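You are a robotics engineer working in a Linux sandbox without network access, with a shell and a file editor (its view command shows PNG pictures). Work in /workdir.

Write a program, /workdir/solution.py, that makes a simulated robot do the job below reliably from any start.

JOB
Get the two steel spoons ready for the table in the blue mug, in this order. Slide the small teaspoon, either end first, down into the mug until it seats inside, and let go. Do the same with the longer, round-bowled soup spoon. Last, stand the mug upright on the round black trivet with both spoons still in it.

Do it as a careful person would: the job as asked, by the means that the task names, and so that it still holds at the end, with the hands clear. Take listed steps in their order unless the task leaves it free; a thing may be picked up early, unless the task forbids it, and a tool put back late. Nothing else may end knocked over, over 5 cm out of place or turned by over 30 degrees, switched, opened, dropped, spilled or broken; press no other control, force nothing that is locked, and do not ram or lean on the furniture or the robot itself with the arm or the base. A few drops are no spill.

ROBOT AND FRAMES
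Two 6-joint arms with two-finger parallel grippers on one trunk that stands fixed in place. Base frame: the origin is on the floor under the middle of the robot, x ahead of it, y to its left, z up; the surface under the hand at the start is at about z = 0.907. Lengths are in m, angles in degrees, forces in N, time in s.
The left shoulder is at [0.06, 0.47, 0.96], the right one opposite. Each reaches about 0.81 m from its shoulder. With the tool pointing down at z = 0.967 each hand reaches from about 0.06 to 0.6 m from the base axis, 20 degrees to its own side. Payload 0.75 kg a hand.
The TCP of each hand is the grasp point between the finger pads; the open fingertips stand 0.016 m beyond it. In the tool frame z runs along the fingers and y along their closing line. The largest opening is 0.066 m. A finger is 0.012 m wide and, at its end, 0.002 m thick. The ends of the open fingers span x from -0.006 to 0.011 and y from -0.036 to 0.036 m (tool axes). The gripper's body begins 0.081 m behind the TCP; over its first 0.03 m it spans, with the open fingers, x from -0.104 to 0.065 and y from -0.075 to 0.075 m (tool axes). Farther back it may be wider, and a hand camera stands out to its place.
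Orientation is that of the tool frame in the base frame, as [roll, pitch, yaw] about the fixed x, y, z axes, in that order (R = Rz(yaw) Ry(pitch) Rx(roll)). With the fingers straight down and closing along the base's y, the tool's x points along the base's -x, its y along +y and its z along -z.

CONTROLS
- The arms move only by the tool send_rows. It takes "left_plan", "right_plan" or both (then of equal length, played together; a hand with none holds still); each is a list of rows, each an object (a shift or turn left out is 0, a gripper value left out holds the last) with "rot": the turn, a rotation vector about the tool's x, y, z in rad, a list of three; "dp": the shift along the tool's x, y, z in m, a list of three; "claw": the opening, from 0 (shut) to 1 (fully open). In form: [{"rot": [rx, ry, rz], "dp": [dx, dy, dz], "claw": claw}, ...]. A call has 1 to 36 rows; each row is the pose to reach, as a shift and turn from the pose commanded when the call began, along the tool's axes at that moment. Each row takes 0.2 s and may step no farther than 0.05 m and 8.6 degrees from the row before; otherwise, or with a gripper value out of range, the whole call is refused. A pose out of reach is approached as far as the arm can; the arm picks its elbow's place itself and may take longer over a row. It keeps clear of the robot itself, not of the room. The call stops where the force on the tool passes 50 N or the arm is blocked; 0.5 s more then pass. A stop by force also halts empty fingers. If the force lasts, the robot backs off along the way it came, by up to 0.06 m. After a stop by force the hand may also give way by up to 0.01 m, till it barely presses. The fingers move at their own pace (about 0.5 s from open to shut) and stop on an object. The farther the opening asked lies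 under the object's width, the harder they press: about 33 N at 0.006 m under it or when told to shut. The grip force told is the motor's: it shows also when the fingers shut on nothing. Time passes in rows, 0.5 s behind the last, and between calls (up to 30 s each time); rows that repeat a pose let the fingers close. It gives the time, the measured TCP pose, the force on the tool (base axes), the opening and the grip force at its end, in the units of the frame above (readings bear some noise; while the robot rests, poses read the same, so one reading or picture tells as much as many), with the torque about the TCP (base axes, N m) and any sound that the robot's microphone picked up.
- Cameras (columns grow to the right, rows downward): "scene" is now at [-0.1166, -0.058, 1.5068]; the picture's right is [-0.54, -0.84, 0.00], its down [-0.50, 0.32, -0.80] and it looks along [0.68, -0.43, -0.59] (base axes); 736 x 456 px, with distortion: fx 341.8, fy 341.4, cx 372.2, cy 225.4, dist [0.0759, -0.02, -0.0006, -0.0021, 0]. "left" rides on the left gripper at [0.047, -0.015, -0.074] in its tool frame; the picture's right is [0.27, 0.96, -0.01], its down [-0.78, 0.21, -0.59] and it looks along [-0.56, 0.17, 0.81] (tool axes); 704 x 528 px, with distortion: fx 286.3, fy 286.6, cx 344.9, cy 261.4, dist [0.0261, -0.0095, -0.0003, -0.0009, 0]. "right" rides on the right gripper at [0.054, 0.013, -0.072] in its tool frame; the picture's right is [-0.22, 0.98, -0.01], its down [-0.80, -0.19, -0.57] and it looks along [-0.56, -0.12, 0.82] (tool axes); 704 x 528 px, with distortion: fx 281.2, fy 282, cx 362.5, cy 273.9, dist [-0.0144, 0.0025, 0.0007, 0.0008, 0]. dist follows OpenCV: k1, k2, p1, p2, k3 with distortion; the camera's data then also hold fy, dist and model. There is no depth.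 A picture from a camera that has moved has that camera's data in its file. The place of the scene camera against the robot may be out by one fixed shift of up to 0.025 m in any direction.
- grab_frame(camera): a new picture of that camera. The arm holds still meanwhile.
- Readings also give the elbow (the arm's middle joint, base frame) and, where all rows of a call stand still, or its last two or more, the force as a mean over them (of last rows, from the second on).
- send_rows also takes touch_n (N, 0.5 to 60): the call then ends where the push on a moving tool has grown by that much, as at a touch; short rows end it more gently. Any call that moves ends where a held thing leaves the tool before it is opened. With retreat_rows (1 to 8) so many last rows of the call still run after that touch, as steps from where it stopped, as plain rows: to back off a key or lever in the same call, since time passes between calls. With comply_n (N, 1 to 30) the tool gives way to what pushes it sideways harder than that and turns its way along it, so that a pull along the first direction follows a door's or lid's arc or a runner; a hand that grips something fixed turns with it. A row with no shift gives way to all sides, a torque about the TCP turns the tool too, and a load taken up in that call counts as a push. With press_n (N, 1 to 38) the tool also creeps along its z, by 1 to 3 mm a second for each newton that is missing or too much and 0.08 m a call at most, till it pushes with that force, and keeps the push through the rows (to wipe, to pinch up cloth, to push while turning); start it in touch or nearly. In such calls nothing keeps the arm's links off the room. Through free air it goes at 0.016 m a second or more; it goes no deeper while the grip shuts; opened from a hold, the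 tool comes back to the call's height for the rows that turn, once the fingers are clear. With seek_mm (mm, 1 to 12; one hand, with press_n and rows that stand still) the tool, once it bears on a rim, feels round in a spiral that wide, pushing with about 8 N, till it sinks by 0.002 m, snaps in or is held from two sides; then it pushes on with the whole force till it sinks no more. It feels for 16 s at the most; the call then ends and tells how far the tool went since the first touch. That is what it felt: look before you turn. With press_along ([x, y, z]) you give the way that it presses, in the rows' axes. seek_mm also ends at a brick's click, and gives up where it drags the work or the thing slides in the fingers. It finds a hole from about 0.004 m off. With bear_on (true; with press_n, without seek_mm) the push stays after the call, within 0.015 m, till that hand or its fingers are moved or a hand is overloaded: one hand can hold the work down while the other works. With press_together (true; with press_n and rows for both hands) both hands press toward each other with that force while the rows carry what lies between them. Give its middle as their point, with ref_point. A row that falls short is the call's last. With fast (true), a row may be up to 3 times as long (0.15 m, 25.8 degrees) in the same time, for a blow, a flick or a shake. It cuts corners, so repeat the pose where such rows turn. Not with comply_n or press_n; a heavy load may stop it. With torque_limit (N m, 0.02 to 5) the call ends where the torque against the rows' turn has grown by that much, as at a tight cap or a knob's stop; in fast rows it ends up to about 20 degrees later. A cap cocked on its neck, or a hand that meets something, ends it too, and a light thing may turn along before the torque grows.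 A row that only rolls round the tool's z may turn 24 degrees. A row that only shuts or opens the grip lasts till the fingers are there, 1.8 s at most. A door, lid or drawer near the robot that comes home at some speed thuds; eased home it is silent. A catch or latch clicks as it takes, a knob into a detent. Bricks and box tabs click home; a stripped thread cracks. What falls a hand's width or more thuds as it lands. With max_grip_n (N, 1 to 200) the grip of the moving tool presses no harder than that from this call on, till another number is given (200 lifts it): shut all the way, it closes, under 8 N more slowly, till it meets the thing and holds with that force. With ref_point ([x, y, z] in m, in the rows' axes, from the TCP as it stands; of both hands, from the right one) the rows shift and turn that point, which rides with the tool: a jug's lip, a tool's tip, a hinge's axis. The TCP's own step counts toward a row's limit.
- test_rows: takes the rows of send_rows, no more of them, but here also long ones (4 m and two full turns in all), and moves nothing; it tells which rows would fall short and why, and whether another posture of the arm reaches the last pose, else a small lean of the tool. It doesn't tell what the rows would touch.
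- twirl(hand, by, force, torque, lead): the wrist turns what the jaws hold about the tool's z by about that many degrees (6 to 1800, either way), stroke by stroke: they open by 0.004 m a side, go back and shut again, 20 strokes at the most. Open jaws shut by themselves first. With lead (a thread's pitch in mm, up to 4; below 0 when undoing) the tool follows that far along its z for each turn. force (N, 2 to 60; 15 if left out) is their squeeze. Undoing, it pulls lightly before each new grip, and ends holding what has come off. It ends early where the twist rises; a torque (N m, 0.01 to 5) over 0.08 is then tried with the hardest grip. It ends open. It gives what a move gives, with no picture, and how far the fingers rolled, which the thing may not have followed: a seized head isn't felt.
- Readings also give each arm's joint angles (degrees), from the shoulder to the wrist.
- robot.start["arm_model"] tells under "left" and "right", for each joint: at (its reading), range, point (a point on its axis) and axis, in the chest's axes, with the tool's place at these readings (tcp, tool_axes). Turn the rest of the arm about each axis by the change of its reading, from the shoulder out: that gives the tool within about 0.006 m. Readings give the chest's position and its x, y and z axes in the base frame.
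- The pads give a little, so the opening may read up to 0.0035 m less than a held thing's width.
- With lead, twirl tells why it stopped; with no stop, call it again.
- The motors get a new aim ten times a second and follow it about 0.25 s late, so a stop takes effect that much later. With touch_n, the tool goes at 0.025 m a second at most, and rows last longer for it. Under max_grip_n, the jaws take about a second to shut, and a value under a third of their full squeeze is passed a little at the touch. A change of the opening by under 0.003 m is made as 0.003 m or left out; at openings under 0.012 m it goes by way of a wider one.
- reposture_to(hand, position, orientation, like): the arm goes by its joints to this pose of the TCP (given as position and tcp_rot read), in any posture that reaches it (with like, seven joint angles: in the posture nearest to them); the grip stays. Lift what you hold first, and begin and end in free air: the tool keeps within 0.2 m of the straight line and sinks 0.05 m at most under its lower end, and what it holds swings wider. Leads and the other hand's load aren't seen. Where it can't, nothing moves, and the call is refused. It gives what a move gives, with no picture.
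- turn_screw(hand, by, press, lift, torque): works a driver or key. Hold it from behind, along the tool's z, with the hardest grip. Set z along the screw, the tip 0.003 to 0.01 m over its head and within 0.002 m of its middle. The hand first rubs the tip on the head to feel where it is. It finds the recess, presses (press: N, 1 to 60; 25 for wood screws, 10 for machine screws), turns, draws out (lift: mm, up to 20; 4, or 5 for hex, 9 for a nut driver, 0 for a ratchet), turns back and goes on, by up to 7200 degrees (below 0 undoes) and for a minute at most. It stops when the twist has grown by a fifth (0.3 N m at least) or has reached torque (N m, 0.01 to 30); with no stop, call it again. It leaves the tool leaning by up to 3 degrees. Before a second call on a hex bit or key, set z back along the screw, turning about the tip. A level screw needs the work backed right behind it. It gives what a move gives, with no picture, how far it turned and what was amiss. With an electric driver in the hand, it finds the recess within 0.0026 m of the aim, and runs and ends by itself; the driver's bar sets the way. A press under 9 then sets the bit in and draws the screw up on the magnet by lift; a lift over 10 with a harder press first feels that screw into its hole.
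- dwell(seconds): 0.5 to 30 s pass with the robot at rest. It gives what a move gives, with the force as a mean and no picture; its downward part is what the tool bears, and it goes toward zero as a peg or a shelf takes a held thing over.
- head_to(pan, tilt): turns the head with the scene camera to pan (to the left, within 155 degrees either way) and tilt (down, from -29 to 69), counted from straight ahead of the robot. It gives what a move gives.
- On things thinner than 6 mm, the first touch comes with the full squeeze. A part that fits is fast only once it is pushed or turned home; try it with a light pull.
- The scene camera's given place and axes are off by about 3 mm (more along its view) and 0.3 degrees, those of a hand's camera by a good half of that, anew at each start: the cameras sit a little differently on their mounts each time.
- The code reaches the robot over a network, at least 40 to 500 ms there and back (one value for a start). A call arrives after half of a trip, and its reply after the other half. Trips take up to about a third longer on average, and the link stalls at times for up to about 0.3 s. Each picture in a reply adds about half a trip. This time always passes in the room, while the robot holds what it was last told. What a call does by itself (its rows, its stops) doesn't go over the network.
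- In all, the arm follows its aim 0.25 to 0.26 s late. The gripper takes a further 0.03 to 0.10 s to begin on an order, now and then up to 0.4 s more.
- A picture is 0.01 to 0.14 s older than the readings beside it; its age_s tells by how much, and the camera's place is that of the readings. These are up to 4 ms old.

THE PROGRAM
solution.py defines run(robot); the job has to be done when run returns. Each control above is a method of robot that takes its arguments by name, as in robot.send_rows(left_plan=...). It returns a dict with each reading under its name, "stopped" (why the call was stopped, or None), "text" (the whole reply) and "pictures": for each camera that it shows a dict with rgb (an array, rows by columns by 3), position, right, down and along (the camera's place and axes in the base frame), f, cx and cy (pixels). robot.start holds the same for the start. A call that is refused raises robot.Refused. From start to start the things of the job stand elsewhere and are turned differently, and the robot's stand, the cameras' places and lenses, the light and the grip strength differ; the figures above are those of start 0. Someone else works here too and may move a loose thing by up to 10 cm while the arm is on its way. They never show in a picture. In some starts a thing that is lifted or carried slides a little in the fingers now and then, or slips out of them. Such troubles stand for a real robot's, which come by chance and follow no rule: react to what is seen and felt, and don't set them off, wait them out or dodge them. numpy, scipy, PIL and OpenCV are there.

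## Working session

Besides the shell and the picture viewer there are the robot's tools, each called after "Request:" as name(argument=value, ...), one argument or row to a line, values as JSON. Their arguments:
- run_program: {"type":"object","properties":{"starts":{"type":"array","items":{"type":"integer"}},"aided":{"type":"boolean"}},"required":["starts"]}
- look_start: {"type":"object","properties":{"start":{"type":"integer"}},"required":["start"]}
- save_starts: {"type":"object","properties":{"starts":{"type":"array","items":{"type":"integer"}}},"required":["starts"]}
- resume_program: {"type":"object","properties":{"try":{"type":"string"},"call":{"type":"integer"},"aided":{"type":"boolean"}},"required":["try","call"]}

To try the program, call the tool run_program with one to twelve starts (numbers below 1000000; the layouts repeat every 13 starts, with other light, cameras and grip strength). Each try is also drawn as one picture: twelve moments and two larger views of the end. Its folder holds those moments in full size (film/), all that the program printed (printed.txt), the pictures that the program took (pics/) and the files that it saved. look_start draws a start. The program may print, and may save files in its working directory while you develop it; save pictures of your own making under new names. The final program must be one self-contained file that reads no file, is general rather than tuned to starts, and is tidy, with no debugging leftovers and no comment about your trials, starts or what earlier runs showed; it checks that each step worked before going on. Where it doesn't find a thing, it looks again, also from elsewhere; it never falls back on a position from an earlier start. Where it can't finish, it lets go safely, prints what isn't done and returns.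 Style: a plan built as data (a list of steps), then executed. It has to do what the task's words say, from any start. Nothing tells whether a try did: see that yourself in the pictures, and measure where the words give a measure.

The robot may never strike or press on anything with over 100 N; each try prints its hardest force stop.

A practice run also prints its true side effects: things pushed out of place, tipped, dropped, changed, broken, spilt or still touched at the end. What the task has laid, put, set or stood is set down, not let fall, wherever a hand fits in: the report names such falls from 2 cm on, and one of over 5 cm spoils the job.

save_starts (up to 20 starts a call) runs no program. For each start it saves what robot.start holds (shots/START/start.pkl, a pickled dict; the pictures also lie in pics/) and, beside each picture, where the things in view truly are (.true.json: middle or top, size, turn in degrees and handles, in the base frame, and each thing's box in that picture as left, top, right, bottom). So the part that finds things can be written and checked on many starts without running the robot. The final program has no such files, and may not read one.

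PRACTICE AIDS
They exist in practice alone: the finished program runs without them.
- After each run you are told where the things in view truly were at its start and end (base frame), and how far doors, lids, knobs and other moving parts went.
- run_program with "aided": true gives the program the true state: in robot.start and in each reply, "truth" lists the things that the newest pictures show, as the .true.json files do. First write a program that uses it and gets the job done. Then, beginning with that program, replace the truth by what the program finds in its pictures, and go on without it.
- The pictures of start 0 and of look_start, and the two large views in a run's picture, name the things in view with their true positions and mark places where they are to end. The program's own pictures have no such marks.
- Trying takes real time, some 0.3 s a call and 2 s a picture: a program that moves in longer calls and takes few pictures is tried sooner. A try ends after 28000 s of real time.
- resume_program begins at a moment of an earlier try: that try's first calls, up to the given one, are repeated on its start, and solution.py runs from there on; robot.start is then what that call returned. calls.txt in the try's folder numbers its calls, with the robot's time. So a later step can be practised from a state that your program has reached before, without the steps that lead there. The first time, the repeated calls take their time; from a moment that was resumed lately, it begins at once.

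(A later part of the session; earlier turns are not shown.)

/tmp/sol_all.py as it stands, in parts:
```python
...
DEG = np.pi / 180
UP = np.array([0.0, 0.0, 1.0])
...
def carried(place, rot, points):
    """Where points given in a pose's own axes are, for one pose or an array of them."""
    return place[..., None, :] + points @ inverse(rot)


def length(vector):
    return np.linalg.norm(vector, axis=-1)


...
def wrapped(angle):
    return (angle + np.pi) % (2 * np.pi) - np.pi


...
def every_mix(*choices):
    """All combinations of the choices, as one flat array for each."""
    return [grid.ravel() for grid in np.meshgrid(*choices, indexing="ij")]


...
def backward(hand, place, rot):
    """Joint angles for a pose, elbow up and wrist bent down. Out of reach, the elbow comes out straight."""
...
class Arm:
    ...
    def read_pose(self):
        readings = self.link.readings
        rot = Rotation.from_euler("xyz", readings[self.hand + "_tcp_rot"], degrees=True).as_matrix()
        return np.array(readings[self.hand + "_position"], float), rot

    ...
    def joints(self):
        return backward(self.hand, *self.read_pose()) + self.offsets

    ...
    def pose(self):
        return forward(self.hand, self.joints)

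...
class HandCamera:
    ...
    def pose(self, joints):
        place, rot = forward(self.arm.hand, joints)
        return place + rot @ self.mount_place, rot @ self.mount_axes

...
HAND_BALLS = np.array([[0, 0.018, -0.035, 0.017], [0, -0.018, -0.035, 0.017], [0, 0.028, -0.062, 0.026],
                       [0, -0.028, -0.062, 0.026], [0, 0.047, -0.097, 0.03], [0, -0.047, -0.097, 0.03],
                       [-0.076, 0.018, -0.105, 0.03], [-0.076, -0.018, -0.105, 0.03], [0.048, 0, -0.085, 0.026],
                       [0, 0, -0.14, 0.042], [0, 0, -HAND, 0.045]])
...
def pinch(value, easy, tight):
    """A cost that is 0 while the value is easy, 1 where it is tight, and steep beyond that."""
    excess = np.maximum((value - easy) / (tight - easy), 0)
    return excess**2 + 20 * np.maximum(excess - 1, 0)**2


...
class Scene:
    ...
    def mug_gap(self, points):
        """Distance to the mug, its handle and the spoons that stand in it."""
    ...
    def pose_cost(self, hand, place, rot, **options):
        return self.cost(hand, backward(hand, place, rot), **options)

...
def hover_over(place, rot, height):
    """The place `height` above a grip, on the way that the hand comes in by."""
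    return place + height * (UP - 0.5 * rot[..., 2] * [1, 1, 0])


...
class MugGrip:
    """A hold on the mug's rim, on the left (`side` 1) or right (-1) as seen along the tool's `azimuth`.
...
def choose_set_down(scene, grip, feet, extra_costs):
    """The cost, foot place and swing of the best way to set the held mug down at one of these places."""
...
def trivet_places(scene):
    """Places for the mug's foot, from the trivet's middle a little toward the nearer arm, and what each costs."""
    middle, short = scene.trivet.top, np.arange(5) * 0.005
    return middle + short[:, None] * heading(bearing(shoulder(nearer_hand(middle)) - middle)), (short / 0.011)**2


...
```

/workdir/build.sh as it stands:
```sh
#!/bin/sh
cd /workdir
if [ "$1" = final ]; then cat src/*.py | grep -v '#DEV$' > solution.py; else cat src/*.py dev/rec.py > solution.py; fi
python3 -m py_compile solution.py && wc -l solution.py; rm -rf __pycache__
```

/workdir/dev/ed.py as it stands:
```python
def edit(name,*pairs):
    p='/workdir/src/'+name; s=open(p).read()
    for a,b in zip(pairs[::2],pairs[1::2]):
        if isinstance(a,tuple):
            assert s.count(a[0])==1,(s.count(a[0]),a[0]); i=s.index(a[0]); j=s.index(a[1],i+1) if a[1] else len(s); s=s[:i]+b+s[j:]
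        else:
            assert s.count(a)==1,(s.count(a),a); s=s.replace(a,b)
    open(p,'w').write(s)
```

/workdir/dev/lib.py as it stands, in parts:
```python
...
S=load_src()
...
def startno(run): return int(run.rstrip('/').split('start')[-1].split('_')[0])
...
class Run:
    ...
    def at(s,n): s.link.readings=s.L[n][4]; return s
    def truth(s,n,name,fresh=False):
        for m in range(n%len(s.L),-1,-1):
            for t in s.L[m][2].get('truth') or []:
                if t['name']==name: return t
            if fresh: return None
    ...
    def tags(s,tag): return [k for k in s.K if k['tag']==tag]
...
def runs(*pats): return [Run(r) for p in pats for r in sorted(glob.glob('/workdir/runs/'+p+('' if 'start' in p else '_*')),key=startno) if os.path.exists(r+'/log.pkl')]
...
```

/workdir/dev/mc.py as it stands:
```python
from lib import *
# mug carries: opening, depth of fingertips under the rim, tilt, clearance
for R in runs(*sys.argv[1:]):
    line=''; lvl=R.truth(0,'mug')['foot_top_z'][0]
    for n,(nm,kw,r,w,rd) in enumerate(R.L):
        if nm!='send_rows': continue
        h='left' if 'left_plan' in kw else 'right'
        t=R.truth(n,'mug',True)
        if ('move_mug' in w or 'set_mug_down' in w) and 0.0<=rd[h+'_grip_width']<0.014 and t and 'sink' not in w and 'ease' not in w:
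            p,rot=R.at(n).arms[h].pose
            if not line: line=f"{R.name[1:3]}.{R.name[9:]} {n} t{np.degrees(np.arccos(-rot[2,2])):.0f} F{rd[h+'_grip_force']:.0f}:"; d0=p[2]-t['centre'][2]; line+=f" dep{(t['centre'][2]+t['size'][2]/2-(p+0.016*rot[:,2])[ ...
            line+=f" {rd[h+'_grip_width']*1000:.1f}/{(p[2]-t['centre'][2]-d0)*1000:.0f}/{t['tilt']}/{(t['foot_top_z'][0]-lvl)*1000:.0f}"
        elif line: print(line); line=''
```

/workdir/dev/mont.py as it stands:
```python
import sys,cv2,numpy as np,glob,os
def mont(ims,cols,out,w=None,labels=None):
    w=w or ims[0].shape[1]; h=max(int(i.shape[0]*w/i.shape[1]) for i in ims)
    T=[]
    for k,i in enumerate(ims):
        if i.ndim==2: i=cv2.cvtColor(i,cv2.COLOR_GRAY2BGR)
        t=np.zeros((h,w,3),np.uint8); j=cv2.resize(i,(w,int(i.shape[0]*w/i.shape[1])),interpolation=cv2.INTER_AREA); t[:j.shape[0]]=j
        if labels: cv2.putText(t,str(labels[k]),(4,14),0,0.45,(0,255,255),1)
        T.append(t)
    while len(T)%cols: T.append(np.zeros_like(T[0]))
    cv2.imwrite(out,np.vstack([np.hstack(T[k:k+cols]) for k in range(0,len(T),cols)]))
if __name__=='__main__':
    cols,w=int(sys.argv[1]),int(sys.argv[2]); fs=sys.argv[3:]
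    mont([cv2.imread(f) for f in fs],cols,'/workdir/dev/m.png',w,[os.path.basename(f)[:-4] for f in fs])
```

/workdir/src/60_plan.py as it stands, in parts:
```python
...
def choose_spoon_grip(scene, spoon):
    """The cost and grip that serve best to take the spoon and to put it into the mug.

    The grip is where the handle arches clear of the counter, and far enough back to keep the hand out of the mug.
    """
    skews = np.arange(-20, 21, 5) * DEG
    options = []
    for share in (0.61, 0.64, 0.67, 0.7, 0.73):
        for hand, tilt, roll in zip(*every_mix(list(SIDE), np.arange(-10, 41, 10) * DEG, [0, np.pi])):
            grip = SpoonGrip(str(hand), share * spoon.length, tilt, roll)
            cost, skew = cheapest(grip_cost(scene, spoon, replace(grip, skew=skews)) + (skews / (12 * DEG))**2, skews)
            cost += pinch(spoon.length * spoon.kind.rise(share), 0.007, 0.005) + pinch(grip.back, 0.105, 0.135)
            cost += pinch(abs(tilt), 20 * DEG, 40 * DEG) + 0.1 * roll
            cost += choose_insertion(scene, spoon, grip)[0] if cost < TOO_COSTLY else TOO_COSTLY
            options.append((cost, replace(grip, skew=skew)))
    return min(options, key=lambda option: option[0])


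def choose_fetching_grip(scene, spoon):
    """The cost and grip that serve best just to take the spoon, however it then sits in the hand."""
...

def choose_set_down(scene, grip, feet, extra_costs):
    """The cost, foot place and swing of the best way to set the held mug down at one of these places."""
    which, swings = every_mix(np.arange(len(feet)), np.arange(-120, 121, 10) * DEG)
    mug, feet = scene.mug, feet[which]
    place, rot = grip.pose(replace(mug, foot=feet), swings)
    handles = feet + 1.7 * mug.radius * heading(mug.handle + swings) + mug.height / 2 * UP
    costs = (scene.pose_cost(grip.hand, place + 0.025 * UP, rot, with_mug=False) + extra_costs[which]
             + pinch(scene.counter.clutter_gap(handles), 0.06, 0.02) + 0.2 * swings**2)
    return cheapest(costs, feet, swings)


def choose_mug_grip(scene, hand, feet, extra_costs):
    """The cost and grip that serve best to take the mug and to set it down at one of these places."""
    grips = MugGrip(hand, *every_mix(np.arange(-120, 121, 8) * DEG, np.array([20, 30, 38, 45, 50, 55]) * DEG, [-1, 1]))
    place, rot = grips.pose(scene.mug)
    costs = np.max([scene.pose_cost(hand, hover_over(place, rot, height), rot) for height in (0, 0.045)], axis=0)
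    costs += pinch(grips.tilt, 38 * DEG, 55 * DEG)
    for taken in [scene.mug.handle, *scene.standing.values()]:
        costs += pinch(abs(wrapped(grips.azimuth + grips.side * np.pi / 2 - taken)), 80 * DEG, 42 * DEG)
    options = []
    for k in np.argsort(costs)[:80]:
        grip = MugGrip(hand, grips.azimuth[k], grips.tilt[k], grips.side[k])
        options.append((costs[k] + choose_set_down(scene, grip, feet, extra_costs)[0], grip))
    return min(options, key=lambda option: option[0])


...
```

```bash
cd /workdir/dev; cat > t_x.py <<'E'
from lib import *
for name,a,b in(('028_start42',306,336),('028_start45',272,305)):
    R=Run(name)
    for n in range(a,min(b,len(R.L))):
        nm,kw,r,w,rd=R.L[n]
        if nm!='send_rows' or 'right_plan' not in kw: continue
        A=R.at(n).arms['right']; p,rot=A.pose; t=R.truth(n,'mug'); R0=R.at(n-1).arms['right'].read_pose()[1]; R.at(n)
        print(n,'/'.join(w.split('/')[-4:-2]),len(kw['right_plan']),'cmd',np.round(R0@np.array(kw['right_plan'][-1].get('dp',[0,0,0]))*1000),'p',np.round(p*1000),'q',np.round(np.degrees(A.joints)),'F',np.round(rd['right_contact_force']),t['tilt'],t['foot_top_z'][0],'STOP' if r.get('stopped') else '')
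E
python3 t_x.py | sed 's/\. */ /g; s/  */ /g'; python3 gr.py 028 | cut -c1-200
```

```text
306 carry_mug/settle 4 cmd [ 24 -13 -2 ] p [ 512 -10 1039 ] q [45 30 61 3 44 -4 ] F [-19 -16 -11 ] 1 0 943 
308 carry_mug/settle 4 cmd [ 25 -13 -2 ] p [ 537 -25 1038 ] q [42 33 57 6 46 -8 ] F [-20 -16 -11 ] 1 0 943 
310 carry_mug/settle 4 cmd [ 24 -11 0 ] p [ 561 -35 1038 ] q [ 39 36 51 8 49 -12 ] F [-23 -17 -12 ] 1 0 943 
312 carry_mug/settle 4 cmd [ 25 -12 -3 ] p [ 586 -46 1035 ] q [ 36 40 45 11 52 -15 ] F [-26 -17 -13 ] 1 0 939 
314 carry_mug/settle 4 cmd [ 25 -13 -2 ] p [ 612 -60 1032 ] q [ 34 45 36 12 56 -17 ] F [-30 -18 -14 ] 2 0 936 
315 carry_mug/settle 2 cmd [-4 -1 28 ] p [ 612 -61 1032 ] q [ 34 45 36 12 56 -17 ] F [ -0 -1 -11 ] 1 0 936 
316 carry_mug/settle 2 cmd [-3 1 11 ] p [ 611 -60 1027 ] q [ 34 45 37 12 56 -17 ] F [-10 -5 -5 ] 2 0 93 STOP
317 carry_mug/settle 3 cmd [-10 -9 41 ] p [ 606 -65 1017 ] q [ 34 43 42 12 54 -18 ] F [-27 -17 -11 ] 3 0 919 STOP
318 recover/sink 1 cmd [-0 -0 -1 ] p [ 606 -65 1017 ] q [ 34 43 41 12 54 -18 ] F [-12 -8 -5 ] 3 0 919 
319 recover/sink 1 cmd [-0 -0 -1 ] p [ 608 -64 1016 ] q [ 34 43 42 13 53 -19 ] F [21 13 8 ] 1 0 92 
320 recover/sink 1 cmd [ -0 -0 -11 ] p [ 608 -63 1016 ] q [ 34 43 43 13 52 -19 ] F [8 6 6 ] 1 0 921 
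321 recover/sink 1 cmd [-1 -1 -4 ] p [ 605 -65 1015 ] q [ 34 43 42 12 53 -17 ] F [-18 -12 -1 ] 0 0 922 
322 recover/sink 1 cmd [ 1 -0 -4 ] p [ 606 -64 1015 ] q [ 34 43 42 13 53 -18 ] F [12 8 14 ] 0 0 922 
323 recover/ease_off 1 cmd [-0 -0 3 ] p [ 606 -64 1015 ] q [ 34 43 42 13 54 -18 ] F [-23 -13 -4 ] 0 0 922 
324 execute/recover 3 cmd [0 0 0 ] p [ 606 -65 1015 ] q [ 34 43 42 13 54 -18 ] F [-10 -6 -4 ] 0 0 922 
325 step_back/creep 2 cmd [-1 -0 11 ] p [ 605 -65 1017 ] q [ 34 44 40 12 56 -17 ] F [-26 -15 -8 ] 0 0 922 
326 step_back/creep 2 cmd [ 1 1 16 ] p [ 607 -65 1035 ] q [ 34 45 35 12 59 -16 ] F [-26 -18 -9 ] 0 0 922 
327 step_back/creep 2 cmd [-1 1 8 ] p [ 607 -65 1043 ] q [ 34 45 32 11 61 -16 ] F [-25 -18 -9 ] 0 0 922 
328 step_back/creep 2 cmd [-1 1 17 ] p [ 606 -64 1060 ] q [ 34 48 25 11 66 -15 ] F [-22 -15 -9 ] 0 0 922 
329 step_back/creep 2 cmd [1 0 5 ] p [ 606 -64 1066 ] q [ 34 50 19 11 70 -14 ] F [-15 -10 -6 ] 0 0 922 
330 recover/step_back 19 cmd [-318 -290 211 ] p [ 293 -355 1282 ] q [ 14 -33 85 16 87 -20 ] F [ 6 4 11 ] 0 0 922 
331 execute/recover 3 cmd [0 0 0 ] p [ 292 -356 1281 ] q [ 14 -33 85 16 87 -20 ] F [ 6 3 10 ] 0 0 922 
273 carry_mug/settle 4 cmd [ 24 -16 -1 ] p [ 603 -87 1036 ] q [ 40 38 48 -21 53 30 ] F [-23 -19 -13 ] 6 0 946 
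275 carry_mug/settle 4 cmd [ 24 -16 -3 ] p [ 627 -102 1034 ] q [ 37 42 42 -17 55 24 ] F [-27 -20 -14 ] 6 0 944 
277 carry_mug/settle 4 cmd [ 23 -15 -7 ] p [ 651 -118 1026 ] q [ 34 45 37 -13 55 19 ] F [-29 -19 -13 ] 6 0 936 
278 carry_mug/settle 2 cmd [-2 0 23 ] p [ 651 -119 1030 ] q [ 34 45 36 -14 56 19 ] F [-12 -9 -12 ] 6 0 939 
279 carry_mug/settle 1 cmd [-2 1 9 ] p [ 651 -116 1030 ] q [ 34 45 36 -14 56 19 ] F [28 17 -0 ] 6 0 94 
280 carry_mug/settle 1 cmd [-2 -1 6 ] p [ 649 -116 1029 ] q [ 34 45 36 -13 56 19 ] F [ 5 4 -12 ] 6 0 939 
281 carry_mug/settle 1 cmd [ 0 -1 7 ] p [ 650 -117 1034 ] q [ 34 45 36 -14 57 19 ] F [ 3 2 -12 ] 6 0 944 
284 set_mug_down/sink 1 cmd [-0 -0 -4 ] p [ 650 -117 1022 ] q [ 34 45 37 -14 55 20 ] F [-21 -15 -11 ] 6 0 932 STOP
285 carry_mug/settle 3 cmd [-12 -5 39 ] p [ 646 -119 1008 ] q [ 34 45 40 -14 54 20 ] F [-28 -18 -10 ] 4 0 919 STOP
286 recover/sink 1 cmd [-0 -0 -1 ] p [ 647 -118 1008 ] q [ 34 45 41 -14 54 20 ] F [16 11 7 ] 4 0 92 
287 recover/sink 1 cmd [-0 -0 -7 ] p [ 648 -120 1007 ] q [ 34 44 42 -14 53 21 ] F [-12 -10 -4 ] 4 0 919 
288 recover/sink 1 cmd [-1 0 -4 ] p [ 647 -121 1006 ] q [ 34 44 42 -14 53 20 ] F [-14 -10 -2 ] 4 0 919 
289 recover/sink 1 cmd [-0 1 -4 ] p [ 647 -121 1006 ] q [ 34 45 41 -14 54 20 ] F [-15 -11 -1 ] 3 0 919 
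290 recover/sink 1 cmd [-0 1 -4 ] p [ 647 -120 1007 ] q [ 34 45 41 -14 53 20 ] F [ 7 3 10 ] 4 0 919 
291 recover/sink 1 cmd [-0 0 -4 ] p [ 648 -119 1006 ] q [ 34 45 41 -14 53 20 ] F [ 9 6 13 ] 4 0 919 
292 recover/sink 1 cmd [-0 -0 -4 ] p [ 647 -119 1006 ] q [ 34 45 41 -14 53 20 ] F [-16 -12 3 ] 4 0 919 
293 recover/sink 1 cmd [-0 0 -4 ] p [ 647 -119 1006 ] q [ 34 45 41 -14 54 20 ] F [-16 -12 5 ] 4 0 919 
294 recover/sink 1 cmd [-0 -0 -4 ] p [ 648 -118 1006 ] q [ 34 45 41 -14 53 20 ] F [17 11 21 ] 4 0 919 
295 recover/ease_off 1 cmd [-0 -0 3 ] p [ 648 -118 1006 ] q [ 34 45 41 -14 53 20 ] F [-0 -2 10 ] 4 0 919 
296 recover/ease_off 1 cmd [-0 -0 3 ] p [ 647 -119 1006 ] q [ 34 45 41 -14 54 20 ] F [-11 -8 6 ] 4 0 919 
297 recover/ease_off 1 cmd [1 0 2 ] p [ 647 -118 1006 ] q [ 34 45 40 -14 54 20 ] F [-19 -14 2 ] 3 0 919 
298 recover/ease_off 1 cmd [1 0 2 ] p [ 648 -118 1006 ] q [ 34 46 38 -13 56 19 ] F [-22 -14 1 ] 3 0 919 
299 recover/ease_off 1 cmd [ 1 -1 -0 ] p [ 648 -118 1006 ] q [ 34 47 37 -14 57 19 ] F [-21 -15 0 ] 2 0 919 
300 recover/ease_off 1 cmd [-1 -1 6 ] p [ 649 -117 1006 ] q [ 34 47 37 -13 57 18 ] F [20 14 16 ] 2 0 919 
301 recover/ease_off 1 cmd [-2 -2 11 ] p [ 647 -118 1006 ] q [ 34 46 38 -13 57 18 ] F [22 16 12 ] 2 0 919 
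302 recover/ease_off 1 cmd [ 2 0 -5 ] p [ 646 -119 1006 ] q [ 34 47 37 -13 58 18 ] F [-23 -15 -5 ] 1 0 92 
303 execute/recover 3 cmd [0 0 0 ] p [ 645 -120 1009 ] q [ 34 47 36 -13 59 18 ] F [-23 -16 -9 ] 0 0 92 
304 step_back/creep 2 cmd [ 1 1 -3 ] p [ 647 -119 997 ] q [ 34 49 33 -13 61 17 ] F [-25 -17 -8 ] 0 0 92 
28.41  137 l tea r0.42 tool  20 sh0.72 lat -0 skew  1 ytilt-0.1 up0.1>0.2 tilt0>0>1 w6.9 F21 then 6.9 0.0
28.41  165 l tea r0.53 tool  31 sh0.66 lat -3 skew-12 ytilt 0.1 up0.0>0.1 tilt13>84>88 w1.8 F21 then 1.8
28.41  224 r sou r0.39 tool  20 sh0.57 lat  1 skew  1 ytilt 0.2 up0.1>0.2 tilt0>2>1 w7.2 F21 then 7.2 6.6
28.42  130 l tea r0.48 tool -25 sh0.45 lat  0 skew -0 ytilt 0.1 up0.1>0.1 tilt0>2>3 w4.9 F20 then 4.8 4.7 4.8
28.42  178 l tea r0.46 tool  30 sh0.75 lat -2 skew  5 ytilt 0.2 up0.0>0.0 tilt5>4>4 w6.8 F21 then 6.8 6.6 6.4
28.42  241 r sou r0.52 tool  20 sh0.65 lat  1 skew  1 ytilt-0.1 up0.2>0.0 tilt0>0>1 w7.7 F21 then 7.7 7.5
28.43   93 l tea r0.47 tool  30 sh0.78 lat -5 skew -0 ytilt-0.1 up0.3>0.0 tilt0>1>1 w6.8 F23 then 6.8 0.0
28.43  127 r tea r0.58 tool -25 sh0.43 lat  2 skew -0 ytilt 0.3 up0.4>0.3 tilt18>1>2 w4.3 F23 then 4.3
28.43  167 r tea r0.39 tool  30 sh0.70 lat  2 skew -1 ytilt 0.0 up0.2>0.4 tilt13>13>12 w5.8 F23 then 5.8 5.4
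28.43  223 r sou r0.28 tool  10 sh0.64 lat  1 skew -1 ytilt-0.1 up0.2>0.2 tilt0>0>1 w7.6 F22 then 7.6 7.2
28.44   86 l tea r0.73 tool -50 sh0.44 lat  3 skew 39 ytilt-0.1 up0.0>1.4 tilt18>20>23 w4.9 F26 then 4.9 4.7 4.9
28.44  138 l tea r0.50 tool  10 sh0.67 lat  4 skew  1 ytilt-0.2 up0.2>0.2 tilt18>18>19 w6.8 F26 then 6.8 0.0
28.44  170 l tea r0.51 tool  10 sh0.68 lat  2 skew -2 ytilt-0.0 up0.1>0.0 tilt13>13>11 w6.8 F27 then 6.8 0.0
28.44  199 l tea r0.52 tool  10 sh0.72 lat -1 skew -0 ytilt 0.1 up0.2>0.3 tilt0>2>2 w7.3 F26 then 7.3
28.44  260 r sou r0.38 tool  20 sh0.59 lat  5 skew  1 ytilt 0.1 up0.1>0.0 tilt0>0>1 w8.1 F26 then 8.1 7.8
28.45   98 l tea r0.57 tool -25 sh0.49 lat  2 skew -0 ytilt-0.3 up0.1>0.1 tilt0>1>1 w4.7 F33 then 4.7
28.45  139 l tea r0.38 tool  20 sh0.72 lat  2 skew -2 ytilt-0.2 up0.1>0.0 tilt0>1>1 w6.5 F33 then 6.5
28.45  191 r sou r0.50 tool  10 sh0.60 lat  7 skew  1 ytilt 0.1 up0.2>0.0 tilt0>0>1 w7.3 F33 then 7.3
28.46   84 l tea r0.45 tool -25 sh0.44 lat  5 skew  0 ytilt-0.1 up0.1>0.2 tilt0>11>11 w4.2 F33 then 4.2
28.46  129 l tea r0.44 tool  30 sh0.73 lat  3 skew  3 ytilt-0.1 up0.4>0.0 tilt13>14>14 w5.9 F33 then 5.9
28.46  188 r sou r0.41 tool  20 sh0.66 lat  3 skew -0 ytilt-0.2 up0.1>0.4 tilt0>0>1 w7.8 F33 then 7.8
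28.47   92 l tea r0.60 tool -20 sh0.44 lat -6 skew 10 ytilt-0.2 up0.1>0.0 tilt0>87>85 w1.8 F21 then 1.8
28.47  146 l tea r0.36 tool  30 sh0.69 lat -5 skew -2 ytilt-0.1 up0.0>0.0 tilt13>13>12 w6.2 F21 then 6.2 6.0
28.47  203 r sou r0.38 tool  20 sh0.65 lat  4 skew -1 ytilt-0.1 up0.1>0.0 tilt0>0>1 w7.8 F21 then 7.8
28.48  148 l tea r0.49 tool  10 sh0.69 lat  1 skew 10 ytilt 0.1 up0.1>0.0 tilt0>4>5 w7.0 F33 then 7.0
28.48  209 r sou r0.46 tool  20 sh0.62 lat -2 skew  1 ytilt-0.0 up0.0>0.0 tilt0>0>1 w7.5 F33 then 7.5
```

```bash
cd /workdir/dev; cat t_plan.py | head -30; cat t_obs.py | head -30; grep -h "mug grip" ../runs/028_start4[256]/notes.txt
```

```text
from lib import *
import time
d=lambda a:np.degrees(a).round().astype(int)
class Free:
    front=0.25
    def clutter_gap(s,p): return np.ones(p.shape[:-1])
for R in runs(*sys.argv[1:]):
    line=R.name[9:].ljust(3); t=time.time()
    for kind in S.SPOONS:
        ks=[k for k in R.tags('observe') if kind in k['scene'].lying and kind not in k['scene'].standing]
        if not ks: continue
        sc=ks[-1]['scene']; sc.counter=Free(); sc.kept_free=S.rim_to_keep_free(sc)
        sp=sc.lying[kind]; c,g=S.choose_spoon_grip(sc,sp); ci,lean,sl=S.choose_insertion(sc,sp,g)
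        line+=f' | {c:5.1f} {g.hand[0]} {g.back/sp.length:.2f} ({g.back*1000:.0f}/{sp.length*1000:.0f}/h{sc.mug.height*1000:.0f}) t{d(g.tilt):3d} r{d(g.roll):3d} sk{d(g.skew):3d} ins {ci:4.1f} {d(lean):4d} {d(sl):2d}'
    print(line,round(time.time()-t,1))
from lib import *
import time
t0=time.time(); N=0; L=[]
for R in runs(*sys.argv[1:]):
    seen=set()
    for k in R.tags('observe'):
        n=k['n']; T={x:R.truth(n,x.name) for x in S.SPOONS}; key=tuple(np.round(np.array([t['centre'] for t in T.values()]).ravel()*100))
        if key in seen: continue
        seen.add(key); N+=1
        for h,a in R.arms.items(): a.offsets=k['offsets'][h]
        F=S.find_spoons([R.view(m) for m in range(n-2,n+1)],k['scene'].level,[x for x,t in T.items() if 35<t['tilt']<150])
        for kind,t in T.items():
            lying=t['tilt']<35 or t['tilt']>150; s=F.get(kind)
            if not lying:
                if s: print(R.name,n,'FALSE',kind.name,s.middle,round(s.likeness,2),s.kind.face_down)
            elif not s: print(R.name,n,'MISSED',kind.name,t['centre'])
            else:
                e=S.length(s.middle[:2]-t['centre'][:2]); dy=np.degrees(S.wrapped(s.yaw-np.radians(t['yaw']))); L.append(s.likeness)
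                if e>0.016 or abs(dy)>5 or s.kind.face_down!=(t['tilt']>150) or s.likeness<0.68: print(R.name,n,'OFF',kind.name,round(e*1000),round(dy),round(s.likeness,2),s.kind.face_down,t['tilt'])
print(N,'observes',np.percentile(L,[0,5,50]),round(time.time()-t0))
69 mug grip 0.862 MugGrip(hand='left', azimuth=(-1.396), tilt=(0.349), side=(-1), sag=0.0, first_view=None)
284 mug grip 3.232 MugGrip(hand='right', azimuth=(0.837), tilt=(0.785), side=(1), sag=0.0, first_view=None)
239 mug grip 3.199 MugGrip(hand='right', azimuth=(0.139), tilt=(0.785), side=(-1), sag=0.0, first_view=None)
229 mug grip 3.241 MugGrip(hand='right', azimuth=(0.698), tilt=(0.785), side=(1), sag=0.0, first_view=None)
```

```bash
cd /workdir/dev; cat > t_far.py <<'E'
from lib import *
from sol import *
class Free:
    front=0.25
    def clutter_gap(s,p): return np.ones(p.shape[:-1])
for R in runs('028_start42','028_start45','028_start46'):
    n=R.tags('rim')[-1]['n']; sc=[k for k in R.tags('observe') if k['n']<n][-1]['scene']; sc.counter=Free()
    print(R.name,'mug',sc.mug.foot,sc.mug.radius,sc.mug.height,'handle',sc.mug.handle/DEG,'leans',np.array(list(sc.standing.values()))/DEG)
    feet,ex=trivet_places(sc)
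    for tilt in (38,45,50,55,60):
        best=[]
        for az,side in zip(*every_mix(np.arange(-120,121,8)*DEG,[-1,1])):
            g=MugGrip('right',az,tilt*DEG,side); place,rot=g.pose(sc.mug)
            c1=max(sc.pose_cost('right',hover_over(place,rot,h),rot) for h in (0,0.045))
            c2=sum(pinch(abs(wrapped(az+side*np.pi/2-t)),80*DEG,42*DEG) for t in [sc.mug.handle,*sc.standing.values()])
            c3,foot,sw=choose_set_down(sc,g,feet,ex); p2,r2=g.pose(replace(sc.mug,foot=foot),sw)
            gaps=(sc.mug_gap(carried(place,rot,HAND_BALLS[:,:3]))-HAND_BALLS[:,3])*1000
            best.append((c1+c2+c3,f"t{tilt} az{az/DEG:.0f} s{side} take {c1:.2f} rim {c2:.2f} down {c3:.2f} short {length(foot-sc.trivet.top)*1000:.0f} swing {sw/DEG:.0f} q {np.round(backward('right',p2+0.028*UP,r2)/DEG)} gaps {gaps[:6].round()}"))
        print('  ',round(min(best)[0],2),min(best)[1])
E
python3 t_far.py
```

```text
028_start42 mug [0.449 0.02  0.901] 0.03766524920325275 0.10198435506443557 handle 55.0 leans [-36.  30.]
   5.63 t38 az48 s1 take 1.08 rim 0.00 down 4.55 short 20 swing 0 q [ 34.  48.  26.   9.  69. -14.] gaps [13.  5. 31. 18. 66. 45.]
   3.06 t45 az48 s1 take 2.57 rim 0.00 down 0.49 short 5 swing 0 q [ 34.  44.  36.  12.  56. -17.] gaps [12.  3. 30. 14. 64. 42.]
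   4.18 t50 az40 s1 take 4.15 rim 0.02 down 0.01 short 0 swing 10 q [ 33.  41.  44.  18.  48. -23.] gaps [12.  2. 29. 12. 64. 40.]
   6.77 t55 az80 s1 take 6.75 rim 0.00 down 0.02 short 0 swing -20 q [ 29.  39.  49.  35.  46. -45.] gaps [12.  0. 29. 10. 64. 36.]
   16.36 t60 az80 s1 take 16.36 rim 0.00 down 0.01 short 0 swing -10 q [ 26.  41.  49.  50.  51. -63.] gaps [10. -3. 27.  6. 61. 35.]
028_start45 mug [0.381 0.093 0.904] 0.03821557240560443 0.09069736178617392 handle 84.99999999999999 leans [20. 90.]
   5.38 t38 az16 s-1 take 1.08 rim 0.00 down 4.30 short 20 swing 0 q [ 34.  48.  28. -12.  68.  19.] gaps [ 5. 13. 18. 31. 45. 66.]
   3.03 t45 az8 s-1 take 2.57 rim 0.00 down 0.46 short 5 swing 10 q [ 34.  45.  37. -14.  56.  19.] gaps [ 3. 12. 14. 29. 42. 64.]
   4.15 t50 az24 s-1 take 4.15 rim 0.00 down 0.00 short 0 swing 0 q [ 33.  42.  45. -10.  45.  12.] gaps [ 2. 12. 12. 29. 40. 64.]
   6.75 t55 az16 s-1 take 6.75 rim 0.00 down 0.00 short 0 swing 0 q [ 35.  38.  53. -26.  38.  32.] gaps [ 0. 12. 10. 29. 39. 64.]
   16.36 t60 az0 s-1 take 16.36 rim 0.00 down 0.00 short 0 swing 0 q [ 41.  41.  51. -50.  48.  62.] gaps [-4. 10.  6. 26. 35. 61.]
028_start46 mug [ 0.414 -0.065  0.918] 0.03815838423744497 0.1028919248253923 handle 45.0 leans [-48.  10.]
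   5.62 t38 az48 s1 take 1.08 rim 0.00 down 4.54 short 20 swing 0 q [ 32.  46.  26.  10.  71. -16.] gaps [13.  5. 31. 18. 66. 44.]
   3.07 t45 az40 s1 take 2.57 rim 0.00 down 0.50 short 5 swing 10 q [ 31.  42.  36.  15.  59. -22.] gaps [12.  3. 29. 14. 64. 42.]
   4.17 t50 az32 s1 take 4.15 rim 0.01 down 0.01 short 0 swing 10 q [ 33.  39.  44.   9.  48. -12.] gaps [12.  2. 29. 12. 64. 40.]
   6.77 t55 az80 s1 take 6.75 rim 0.00 down 0.02 short 0 swing -20 q [ 27.  38.  49.  36.  49. -46.] gaps [12.  0. 29. 10. 64. 28.]
   16.36 t60 az80 s1 take 16.36 rim 0.00 down 0.01 short 0 swing -10 q [ 24.  40.  48.  50.  55. -62.] gaps [10. -3. 26.  6. 61. 27.]
```

```bash
cd /workdir/dev; python3 mc.py 012 013 014 015 016 017 018 019 020 2>/dev/null | grep -E " t(4[0-9]|5[0-9])" | cut -c1-250; cat > t_x.py <<'E'
from lib import *
for R in runs('016','017','018','019','020','021','028'):
    for n,(nm,kw,r,w,rd) in enumerate(R.L):
        if r.get('stopped') and 'left the tool' not in r['stopped']:
            h='left' if 'left_plan' in kw else 'right'
            print(R.name,n,'/'.join(w.split('/')[-5:-2]),np.round(np.degrees(R.at(n-1).arms[h].joints)),r['stopped'][:70])
E
python3 t_x.py; cat jm.py
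```

```text
12.3 240 t45 F33: dep18 7.0/0/3/-1 7.0/0/3/16 7.0/-1/4/23 7.0/-0/3/36 7.0/-2/4/60 7.0/-2/3/38 7.0/-1/4/37 7.0/-2/4/28 7.0/-1/3/19 7.0/-2/4/18 7.0/-2/4/18 7.0/-2/4/18 7.0/-2/4/18
12.6 186 t45 F33: dep17 6.3/0/1/0 6.3/2/1/23 6.3/1/2/39 6.1/0/2/38 6.1/1/3/36 6.1/1/3/31 6.1/1/2/27 6.1/1/2/18 6.1/-0/3/16 5.9/-0/3/16 5.9/-0/4/16
12.7 178 t45 F33: dep14 7.7/0/0/0 7.7/1/2/14 7.7/0/1/26 7.7/1/1/33 7.7/2/2/53 7.7/2/1/41 7.7/3/1/29 7.7/3/0/28 7.7/3/1/27 7.7/3/1/28 7.7/3/1/19 7.7/2/1/20 7.7/2/1/20 7.7/1/1/20 7.7/2/0/20 7.7/2/0/20 7.7/1/0/20 7.7/1/1/20 7.7/1/1/20 7.7/2/0/20 7.7/2/0
12.11 74 t45 F21: dep20 7.1/0/3/-3 7.1/0/3/23 7.1/-1/3/18 7.1/-0/2/18 7.1/1/3/25 7.1/1/3/25 6.5/8/8/26 6.5/7/8/17 6.5/8/8/15 6.5/8/8/14 6.5/7/8/11 6.5/7/8/10 6.5/7/8/8 6.5/8/8/5 6.5/7/8/5 6.5/8/8/4 6.3/7/8/3 6.3/7/8/3 6.3/8/8/3
18.6 297 t45 F33: dep19 6.9/0/4/-1 6.7/4/3/19 6.7/5/3/-1 6.7/4/4/27 6.7/5/4/29 6.7/3/4/26 6.7/5/4/24 6.7/5/3/29 6.7/4/4/46 6.7/4/4/47 6.7/3/6/69 6.7/4/4/48 6.7/4/4/36 6.7/4/4/47 6.7/3/4/45
19.29 290 t45 F20: dep16 6.6/0/1/0 5.9/3/5/15 5.9/2/4/10 5.9/2/4/8 5.9/2/5/21 5.9/2/5/24 5.9/2/5/31 5.9/1/6/52 5.9/2/6/45 5.9/1/6/48 5.9/1/6/48 5.9/1/5/41 5.9/1/5/42 5.9/1/6/41
19.33 272 t45 F33: dep14 7.0/0/1/0 5.5/5/8/9 5.5/4/8/12 5.5/3/8/14 5.5/3/8/22 5.5/4/8/24 5.5/3/7/50 5.5/2/8/49 5.5/3/8/42 5.5/4/8/38 5.5/4/7/37 5.5/4/7/38 5.5/5/7/38 5.5/4/8/38
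19.37 84 t45 F33: dep15 6.3/0/1/-1 6.1/0/1/20 6.0/-1/2/0 6.0/-0/1/-1 6.0/0/1/27 6.0/-1/2/-1
20.32 305 t45 F33: dep15 7.5/0/0/0 7.5/3/3/6 7.5/1/2/26 7.5/1/2/36 7.5/1/2/29 7.5/1/2/30 7.5/1/2/30 7.5/1/2/29 7.5/1/2/35 7.5/1/2/52 7.5/1/2/46 7.5/1/2/42 7.5/1/2/47 7.5/1/2/38 7.5/1/2/42
20.37 79 t45 F33: dep14 5.8/0/0/-1 5.8/-1/3/0 5.8/-1/1/26 5.8/0/1/34 5.8/0/1/32 5.8/-0/1/38 5.8/1/0/34 5.8/1/1/33 5.8/0/1/27 5.8/0/0/27
019_start37 87 set_mug_down/carry_mug/settle [-45.  46.  36. -10.  57.  13.] stopped in row 4 (left hand): the force on the tool passed its limit a
019_start37 89 set_mug_down/carry_mug/settle [-45.  46.  32.  -9.  59.  13.] stopped in row 4 (left hand): the force on the tool passed its limit a
028_start42 316 set_mug_down/carry_mug/settle [ 34.  45.  36.  12.  56. -17.] stopped in row 2 (right hand): the force on the tool passed its limit 
028_start42 317 set_mug_down/carry_mug/settle [ 34.  45.  37.  12.  56. -17.] stopped in row 3 (right hand): the force on the tool passed its limit 
028_start45 284 move_mug/set_mug_down/sink [ 34.  45.  36. -14.  57.  19.] stopped in row 1 (right hand): the force on the tool passed its limit 
028_start45 285 set_mug_down/carry_mug/settle [ 34.  45.  37. -14.  55.  20.] stopped in row 3 (right hand): the force on the tool passed its limit 
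from lib import *
from scipy.spatial.transform import Rotation as Ro
def track(R,h):
    """per call: n, commanded joint rows, measured joints"""
    R.at(0); p,rot=R.arms[h].read_pose(); out=[]
    for n,(nm,kw,r,w,rd) in enumerate(R.L):
        if h+'_plan' not in kw: continue
        rows=kw[h+'_plan']; P=np.array([p]+[p+rot@np.array(x.get('dp',[0,0,0])) for x in rows]); Q=np.array([rot]+[rot@Ro.from_rotvec(x.get('rot',[0,0,0])).as_matrix() for x in rows])
        R.at(n); pm,rm=R.arms[h].read_pose()
        out.append(dict(n=n,qc=S.backward(h,P,Q),qm=S.backward(h,pm,rm),pc=P[-1],pm=pm,w=w,stop=r['stopped'],F=np.array(rd[h+'_contact_force']),T=np.array(rd[h+'_wrist_torque']),t=rd['clock'],dt=rd['clock']-R.L[n-1][4]['clock']))
        p,rot=(pm,rm) if r['stopped'] else (P[-1],Q[-1])
    return out
if __name__=='__main__':
    R=Run(sys.argv[1]); T=track(R,sys.argv[2]); prev=None
    np.set_printoptions(precision=2,formatter={'float':lambda x:f'{x:5.2f}'})
    for e in T:
        if int(sys.argv[3])<=e['n']<int(sys.argv[4]): print(e['n'],e['w'].split('/')[-3:][0][:6].ljust(6),len(e['qc'])-1,'dc',np.degrees(e['qc'][-1]-e['qc'][0])[[0,1,2,4]],'dm',np.degrees(e['qm']-prev['qm'])[[0,1,2,4]],'err',np.degrees(e['qm']-e['qc'][-1])[[0,1,2,4]],'ez%.0f z%.0f F%.0f'%((e['pm']-e['pc'])[2]*1000,e['pm'][2]*1000,e['F'][2]))
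        prev=e
```

```bash
cd /workdir/dev; cat > t_x.py <<'E'
from lib import *
for R in runs('018','019','020','021','028'):
    D={}
    for n,(nm,kw,r,w,rd) in enumerate(R.L):
        if nm!='send_rows': continue
        h='left' if 'left_plan' in kw else 'right'
        ph=next((p for p in('pick_up','lay_down','seat_spoon','take_mug','set_mug_down') if p in w),None)
        if not ph or 'step_back' in w: continue
        q=np.degrees(R.at(n).arms[h].joints[2]); F=S.length(np.array(rd[h+'_contact_force']))
        a=D.get(ph,(999,0)); D[ph]=(min(a[0],q),max(a[1],F))
    s=' '.join(f"{p} {q:.0f}/{F:.0f}" for p,(q,F) in D.items() if q<52)
    if s: print(R.name[1:3],R.name[9:],'L',startno(R.dir)%13,s)
E
python3 t_x.py
```

```text
18 2 L 2 take_mug 16/38 set_mug_down 28/41
18 5 L 5 pick_up 30/39 take_mug 42/32 set_mug_down 26/35
18 6 L 6 pick_up 31/33 take_mug 39/27 set_mug_down 37/34
18 8 L 8 pick_up 27/37 take_mug 41/34 set_mug_down 39/37
18 9 L 9 take_mug 30/36 set_mug_down 26/39 pick_up 15/41
18 10 L 10 pick_up 17/37 take_mug 45/30 set_mug_down 21/37
18 12 L 12 pick_up 20/34
19 12 L 12 pick_up 35/35 seat_spoon 38/32 take_mug 37/14 set_mug_down 33/40
19 27 L 1 take_mug 31/33 set_mug_down 32/39 pick_up 16/36 seat_spoon 42/29
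19 29 L 3 seat_spoon 35/30 set_mug_down 31/36
19 30 L 4 seat_spoon 36/31 take_mug 32/30 set_mug_down 47/29
19 31 L 5 pick_up 34/38 lay_down 48/33 seat_spoon 21/28
19 33 L 7 pick_up 47/27 seat_spoon 31/34 set_mug_down 27/42
19 34 L 8 pick_up 24/37
19 37 L 11 take_mug 35/41 set_mug_down 29/48 pick_up 39/34 seat_spoon 38/33
20 26 L 0 pick_up 49/33
20 28 L 2 take_mug 16/40 seat_spoon 27/36 set_mug_down 34/42
20 31 L 5 pick_up 31/36 seat_spoon 28/35 take_mug 48/17 set_mug_down 30/37
20 32 L 6 pick_up 15/38 seat_spoon 43/29 take_mug 37/31 set_mug_down 37/38
20 34 L 8 pick_up 20/40 seat_spoon 42/32 take_mug 22/38 set_mug_down 37/36
20 35 L 9 take_mug 25/36 set_mug_down 25/37 pick_up 15/40 seat_spoon 40/32
20 37 L 11 take_mug 33/28 set_mug_down 15/43 pick_up 12/38 seat_spoon 34/36
20 38 L 12 pick_up 33/31 seat_spoon 37/29
21 9 L 9 take_mug 30/31 set_mug_down 17/38 pick_up 15/40 seat_spoon 49/32
21 26 L 0 pick_up 50/27
21 36 L 10 pick_up 11/34 seat_spoon 43/31 take_mug 46/28 set_mug_down 18/38
21 38 L 12 pick_up 26/34 seat_spoon 36/30 take_mug 18/38 set_mug_down 24/41
21 39 L 0 pick_up 50/32
21 40 L 1 take_mug 31/31 set_mug_down 39/34 pick_up 17/36 seat_spoon 38/30
28 41 L 2 take_mug 39/33 set_mug_down 16/40 seat_spoon 37/35
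28 42 L 3 take_mug 42/29 set_mug_down 26/37 pick_up 36/30 seat_spoon 42/30
28 43 L 4 seat_spoon 36/29
28 44 L 5 pick_up 22/40 seat_spoon 23/36 set_mug_down 23/37
28 45 L 6 pick_up 34/34 seat_spoon 42/30 take_mug 40/30 set_mug_down 36/37
28 46 L 7 pick_up 45/28 seat_spoon 32/33 set_mug_down 25/42
28 47 L 8 pick_up 23/37 seat_spoon 47/31 take_mug 52/30 set_mug_down 39/35
28 48 L 9 take_mug 40/33 set_mug_down 32/36 seat_spoon 34/34
```

```bash
cd /workdir/dev; python3 - <<'E'
from ed import edit
edit('60_plan.py',
'''def choose_set_down(scene, grip, feet, extra_costs):''','''def stretch_cost(hand, place, rot):
    """How straight the arm is when it lifts the mug from a pose; a straight arm reads its own friction as a large force."""
    return np.minimum(pinch(backward(hand, place + 0.025 * UP, rot)[..., 2], 53 * DEG, 42 * DEG), 5)


def choose_set_down(scene, grip, feet, extra_costs):''',
'''    costs = (scene.pose_cost(grip.hand, place + 0.025 * UP, rot, with_mug=False) + extra_costs[which]
             + pinch(scene.counter.clutter_gap(handles), 0.06, 0.02) + 0.2 * swings**2)
''','''    costs = (scene.pose_cost(grip.hand, place + 0.025 * UP, rot, with_mug=False) + stretch_cost(grip.hand, place, rot)
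             + pinch(scene.counter.clutter_gap(handles), 0.06, 0.02) + 0.2 * swings**2 + extra_costs[which])
''',
'np.array([20, 30, 38, 45, 50, 55]) * DEG','np.array([20, 30, 38, 43, 48, 53]) * DEG',
'''    costs += pinch(grips.tilt, 38 * DEG, 55 * DEG)
''','''    costs += pinch(grips.tilt, 38 * DEG, 55 * DEG) + stretch_cost(hand, place, rot)
''')
E
cat > t_far.py <<'E'
from lib import *
from sol import *
class Free:
    front=0.25
    def clutter_gap(s,p): return np.ones(p.shape[:-1])
for R in runs('019','020','028'):
  for k in R.tags('rim'):
    n=k['n']; g0=k['more'][0]; sc=[k for k in R.tags('observe') if k['n']<n][-1]['scene']; sc.counter=Free()
    pl=trivet_places if 'trivet' in R.L[n][3] else handy_places
    c,g=choose_mug_grip(sc,g0.hand,*pl(sc)); c3,foot,sw=choose_set_down(sc,g,*pl(sc)); p2,r2=g.pose(replace(sc.mug,foot=foot),sw); p1,r1=g.pose(sc.mug)
    print(R.name[1:3],R.name[9:],pl.__name__[:5],f"was t{g0.tilt/DEG:.0f} now {c:.1f} t{g.tilt/DEG:.0f} short {length(foot-sc.trivet.top)*1000:.0f} q3 {backward(g.hand,p1+0.028*UP,r1)[2]/DEG:.0f} {backward(g.hand,p2+0.028*UP,r2)[2]/DEG:.0f}")
E
python3 t_far.py | paste - -
```

```text
19 27 handy was t20 now 1.2 t20 short 350 q3 56 82	19 27 trive was t30 now 1.1 t38 short 0 q3 59 60
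19 29 trive was t45 now 4.8 t48 short 5 q3 56 42	19 30 trive was t20 now 0.3 t20 short 0 q3 66 72
19 33 trive was t45 now 7.2 t43 short 20 q3 91 39	19 37 handy was t45 now 6.4 t48 short 275 q3 39 75
19 37 trive was t30 now 0.8 t30 short 0 q3 62 53	20 26 trive was t20 now 0.3 t20 short 0 q3 92 76
20 28 trive was t30 now 1.1 t38 short 0 q3 52 62	20 31 trive was t30 now 0.8 t30 short 0 q3 59 49
20 32 trive was t45 now 4.5 t48 short 5 q3 68 45	20 34 trive was t30 now 0.8 t30 short 0 q3 52 52
20 35 handy was t30 now 2.9 t38 short 227 q3 53 78	20 35 trive was t20 now 0.5 t20 short 0 q3 78 48
20 37 handy was t45 now 6.2 t48 short 271 q3 40 75	20 37 trive was t20 now 0.8 t30 short 0 q3 78 52
28 41 handy was t30 now 1.3 t30 short 248 q3 48 70	28 41 trive was t30 now 0.8 t30 short 0 q3 66 50
28 42 handy was t20 now 0.6 t20 short 273 q3 56 60	28 42 trive was t45 now 4.7 t48 short 5 q3 73 43
28 43 trive was t20 now 0.3 t20 short 0 q3 75 76	28 44 trive was t30 now 0.9 t30 short 0 q3 65 48
28 44 trive was t30 now 0.9 t30 short 0 q3 70 48	28 45 trive was t45 now 4.6 t48 short 5 q3 67 44
28 46 trive was t45 now 6.2 t43 short 20 q3 91 42	28 47 trive was t30 now 0.8 t30 short 0 q3 54 52
28 48 handy was t30 now 2.6 t30 short 226 q3 46 67	28 48 trive was t20 now 0.3 t20 short 0 q3 69 50
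```

```bash
cd /workdir/dev; python3 - <<'E'
from ed import edit
edit('60_plan.py',
('''    grips = MugGrip(hand, *every_mix(np.arange(-120, 121, 8)''','''    return min(options, key=lambda option: option[0])


def trivet_places'''),
'''    azimuths, sides = every_mix(np.arange(-120, 121, 8) * DEG, [-1, 1])
    crowding = sum(pinch(abs(wrapped(azimuths + sides * np.pi / 2 - taken)), 80 * DEG, 42 * DEG)
                   for taken in [scene.mug.handle, *scene.standing.values()])
    options = []
    for tilt in np.array([20, 30, 38, 43, 47, 50, 54]) * DEG:
        place, rot = MugGrip(hand, azimuths, tilt, sides).pose(scene.mug)
        costs = np.max([scene.pose_cost(hand, hover_over(place, rot, height), rot) for height in (0, 0.045)], axis=0)
        costs += pinch(tilt, 38 * DEG, 55 * DEG) + stretch_cost(hand, place, rot) + crowding
        for k in np.argsort(costs)[:14]:
            grip = MugGrip(hand, azimuths[k], tilt, sides[k])
            options.append((costs[k] + choose_set_down(scene, grip, feet, extra_costs)[0], grip))
''')
E
time python3 t_far.py | paste - -; cd ..; ./build.sh
```

```text
19 27 handy was t20 now 1.2 t20 short 350 q3 56 82	19 27 trive was t30 now 1.1 t38 short 0 q3 60 66
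19 29 trive was t45 now 4.9 t47 short 10 q3 54 43	19 30 trive was t20 now 0.3 t20 short 0 q3 54 63
19 33 trive was t45 now 5.1 t47 short 10 q3 89 42	19 37 handy was t45 now 6.0 t50 short 275 q3 44 78
19 37 trive was t30 now 0.8 t30 short 0 q3 62 53	20 26 trive was t20 now 0.3 t20 short 0 q3 92 76
20 28 trive was t30 now 1.1 t38 short 0 q3 52 62	20 31 trive was t30 now 0.8 t30 short 0 q3 59 49
20 32 trive was t45 now 4.4 t47 short 5 q3 67 43	20 34 trive was t30 now 0.8 t30 short 0 q3 52 52
20 35 handy was t30 now 2.9 t38 short 227 q3 57 74	20 35 trive was t20 now 0.5 t20 short 0 q3 78 48
20 37 handy was t45 now 6.0 t50 short 271 q3 44 78	20 37 trive was t20 now 0.8 t30 short 0 q3 78 52
28 41 handy was t30 now 1.3 t30 short 248 q3 48 70	28 41 trive was t30 now 0.8 t30 short 0 q3 66 50
28 42 handy was t20 now 0.6 t20 short 273 q3 56 60	28 42 trive was t45 now 4.7 t47 short 5 q3 72 41
28 43 trive was t20 now 0.3 t20 short 0 q3 75 76	28 44 trive was t30 now 0.9 t30 short 0 q3 65 48
28 44 trive was t30 now 0.9 t30 short 0 q3 70 48	28 45 trive was t45 now 4.6 t47 short 5 q3 65 42
28 46 trive was t45 now 4.7 t47 short 5 q3 90 41	28 47 trive was t30 now 0.8 t30 short 0 q3 54 52
28 48 handy was t30 now 2.6 t30 short 226 q3 46 67	28 48 trive was t20 now 0.3 t20 short 0 q3 69 50
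1819 solution.py
real	0m4.305s
user	0m4.282s
sys	0m0.170s
```

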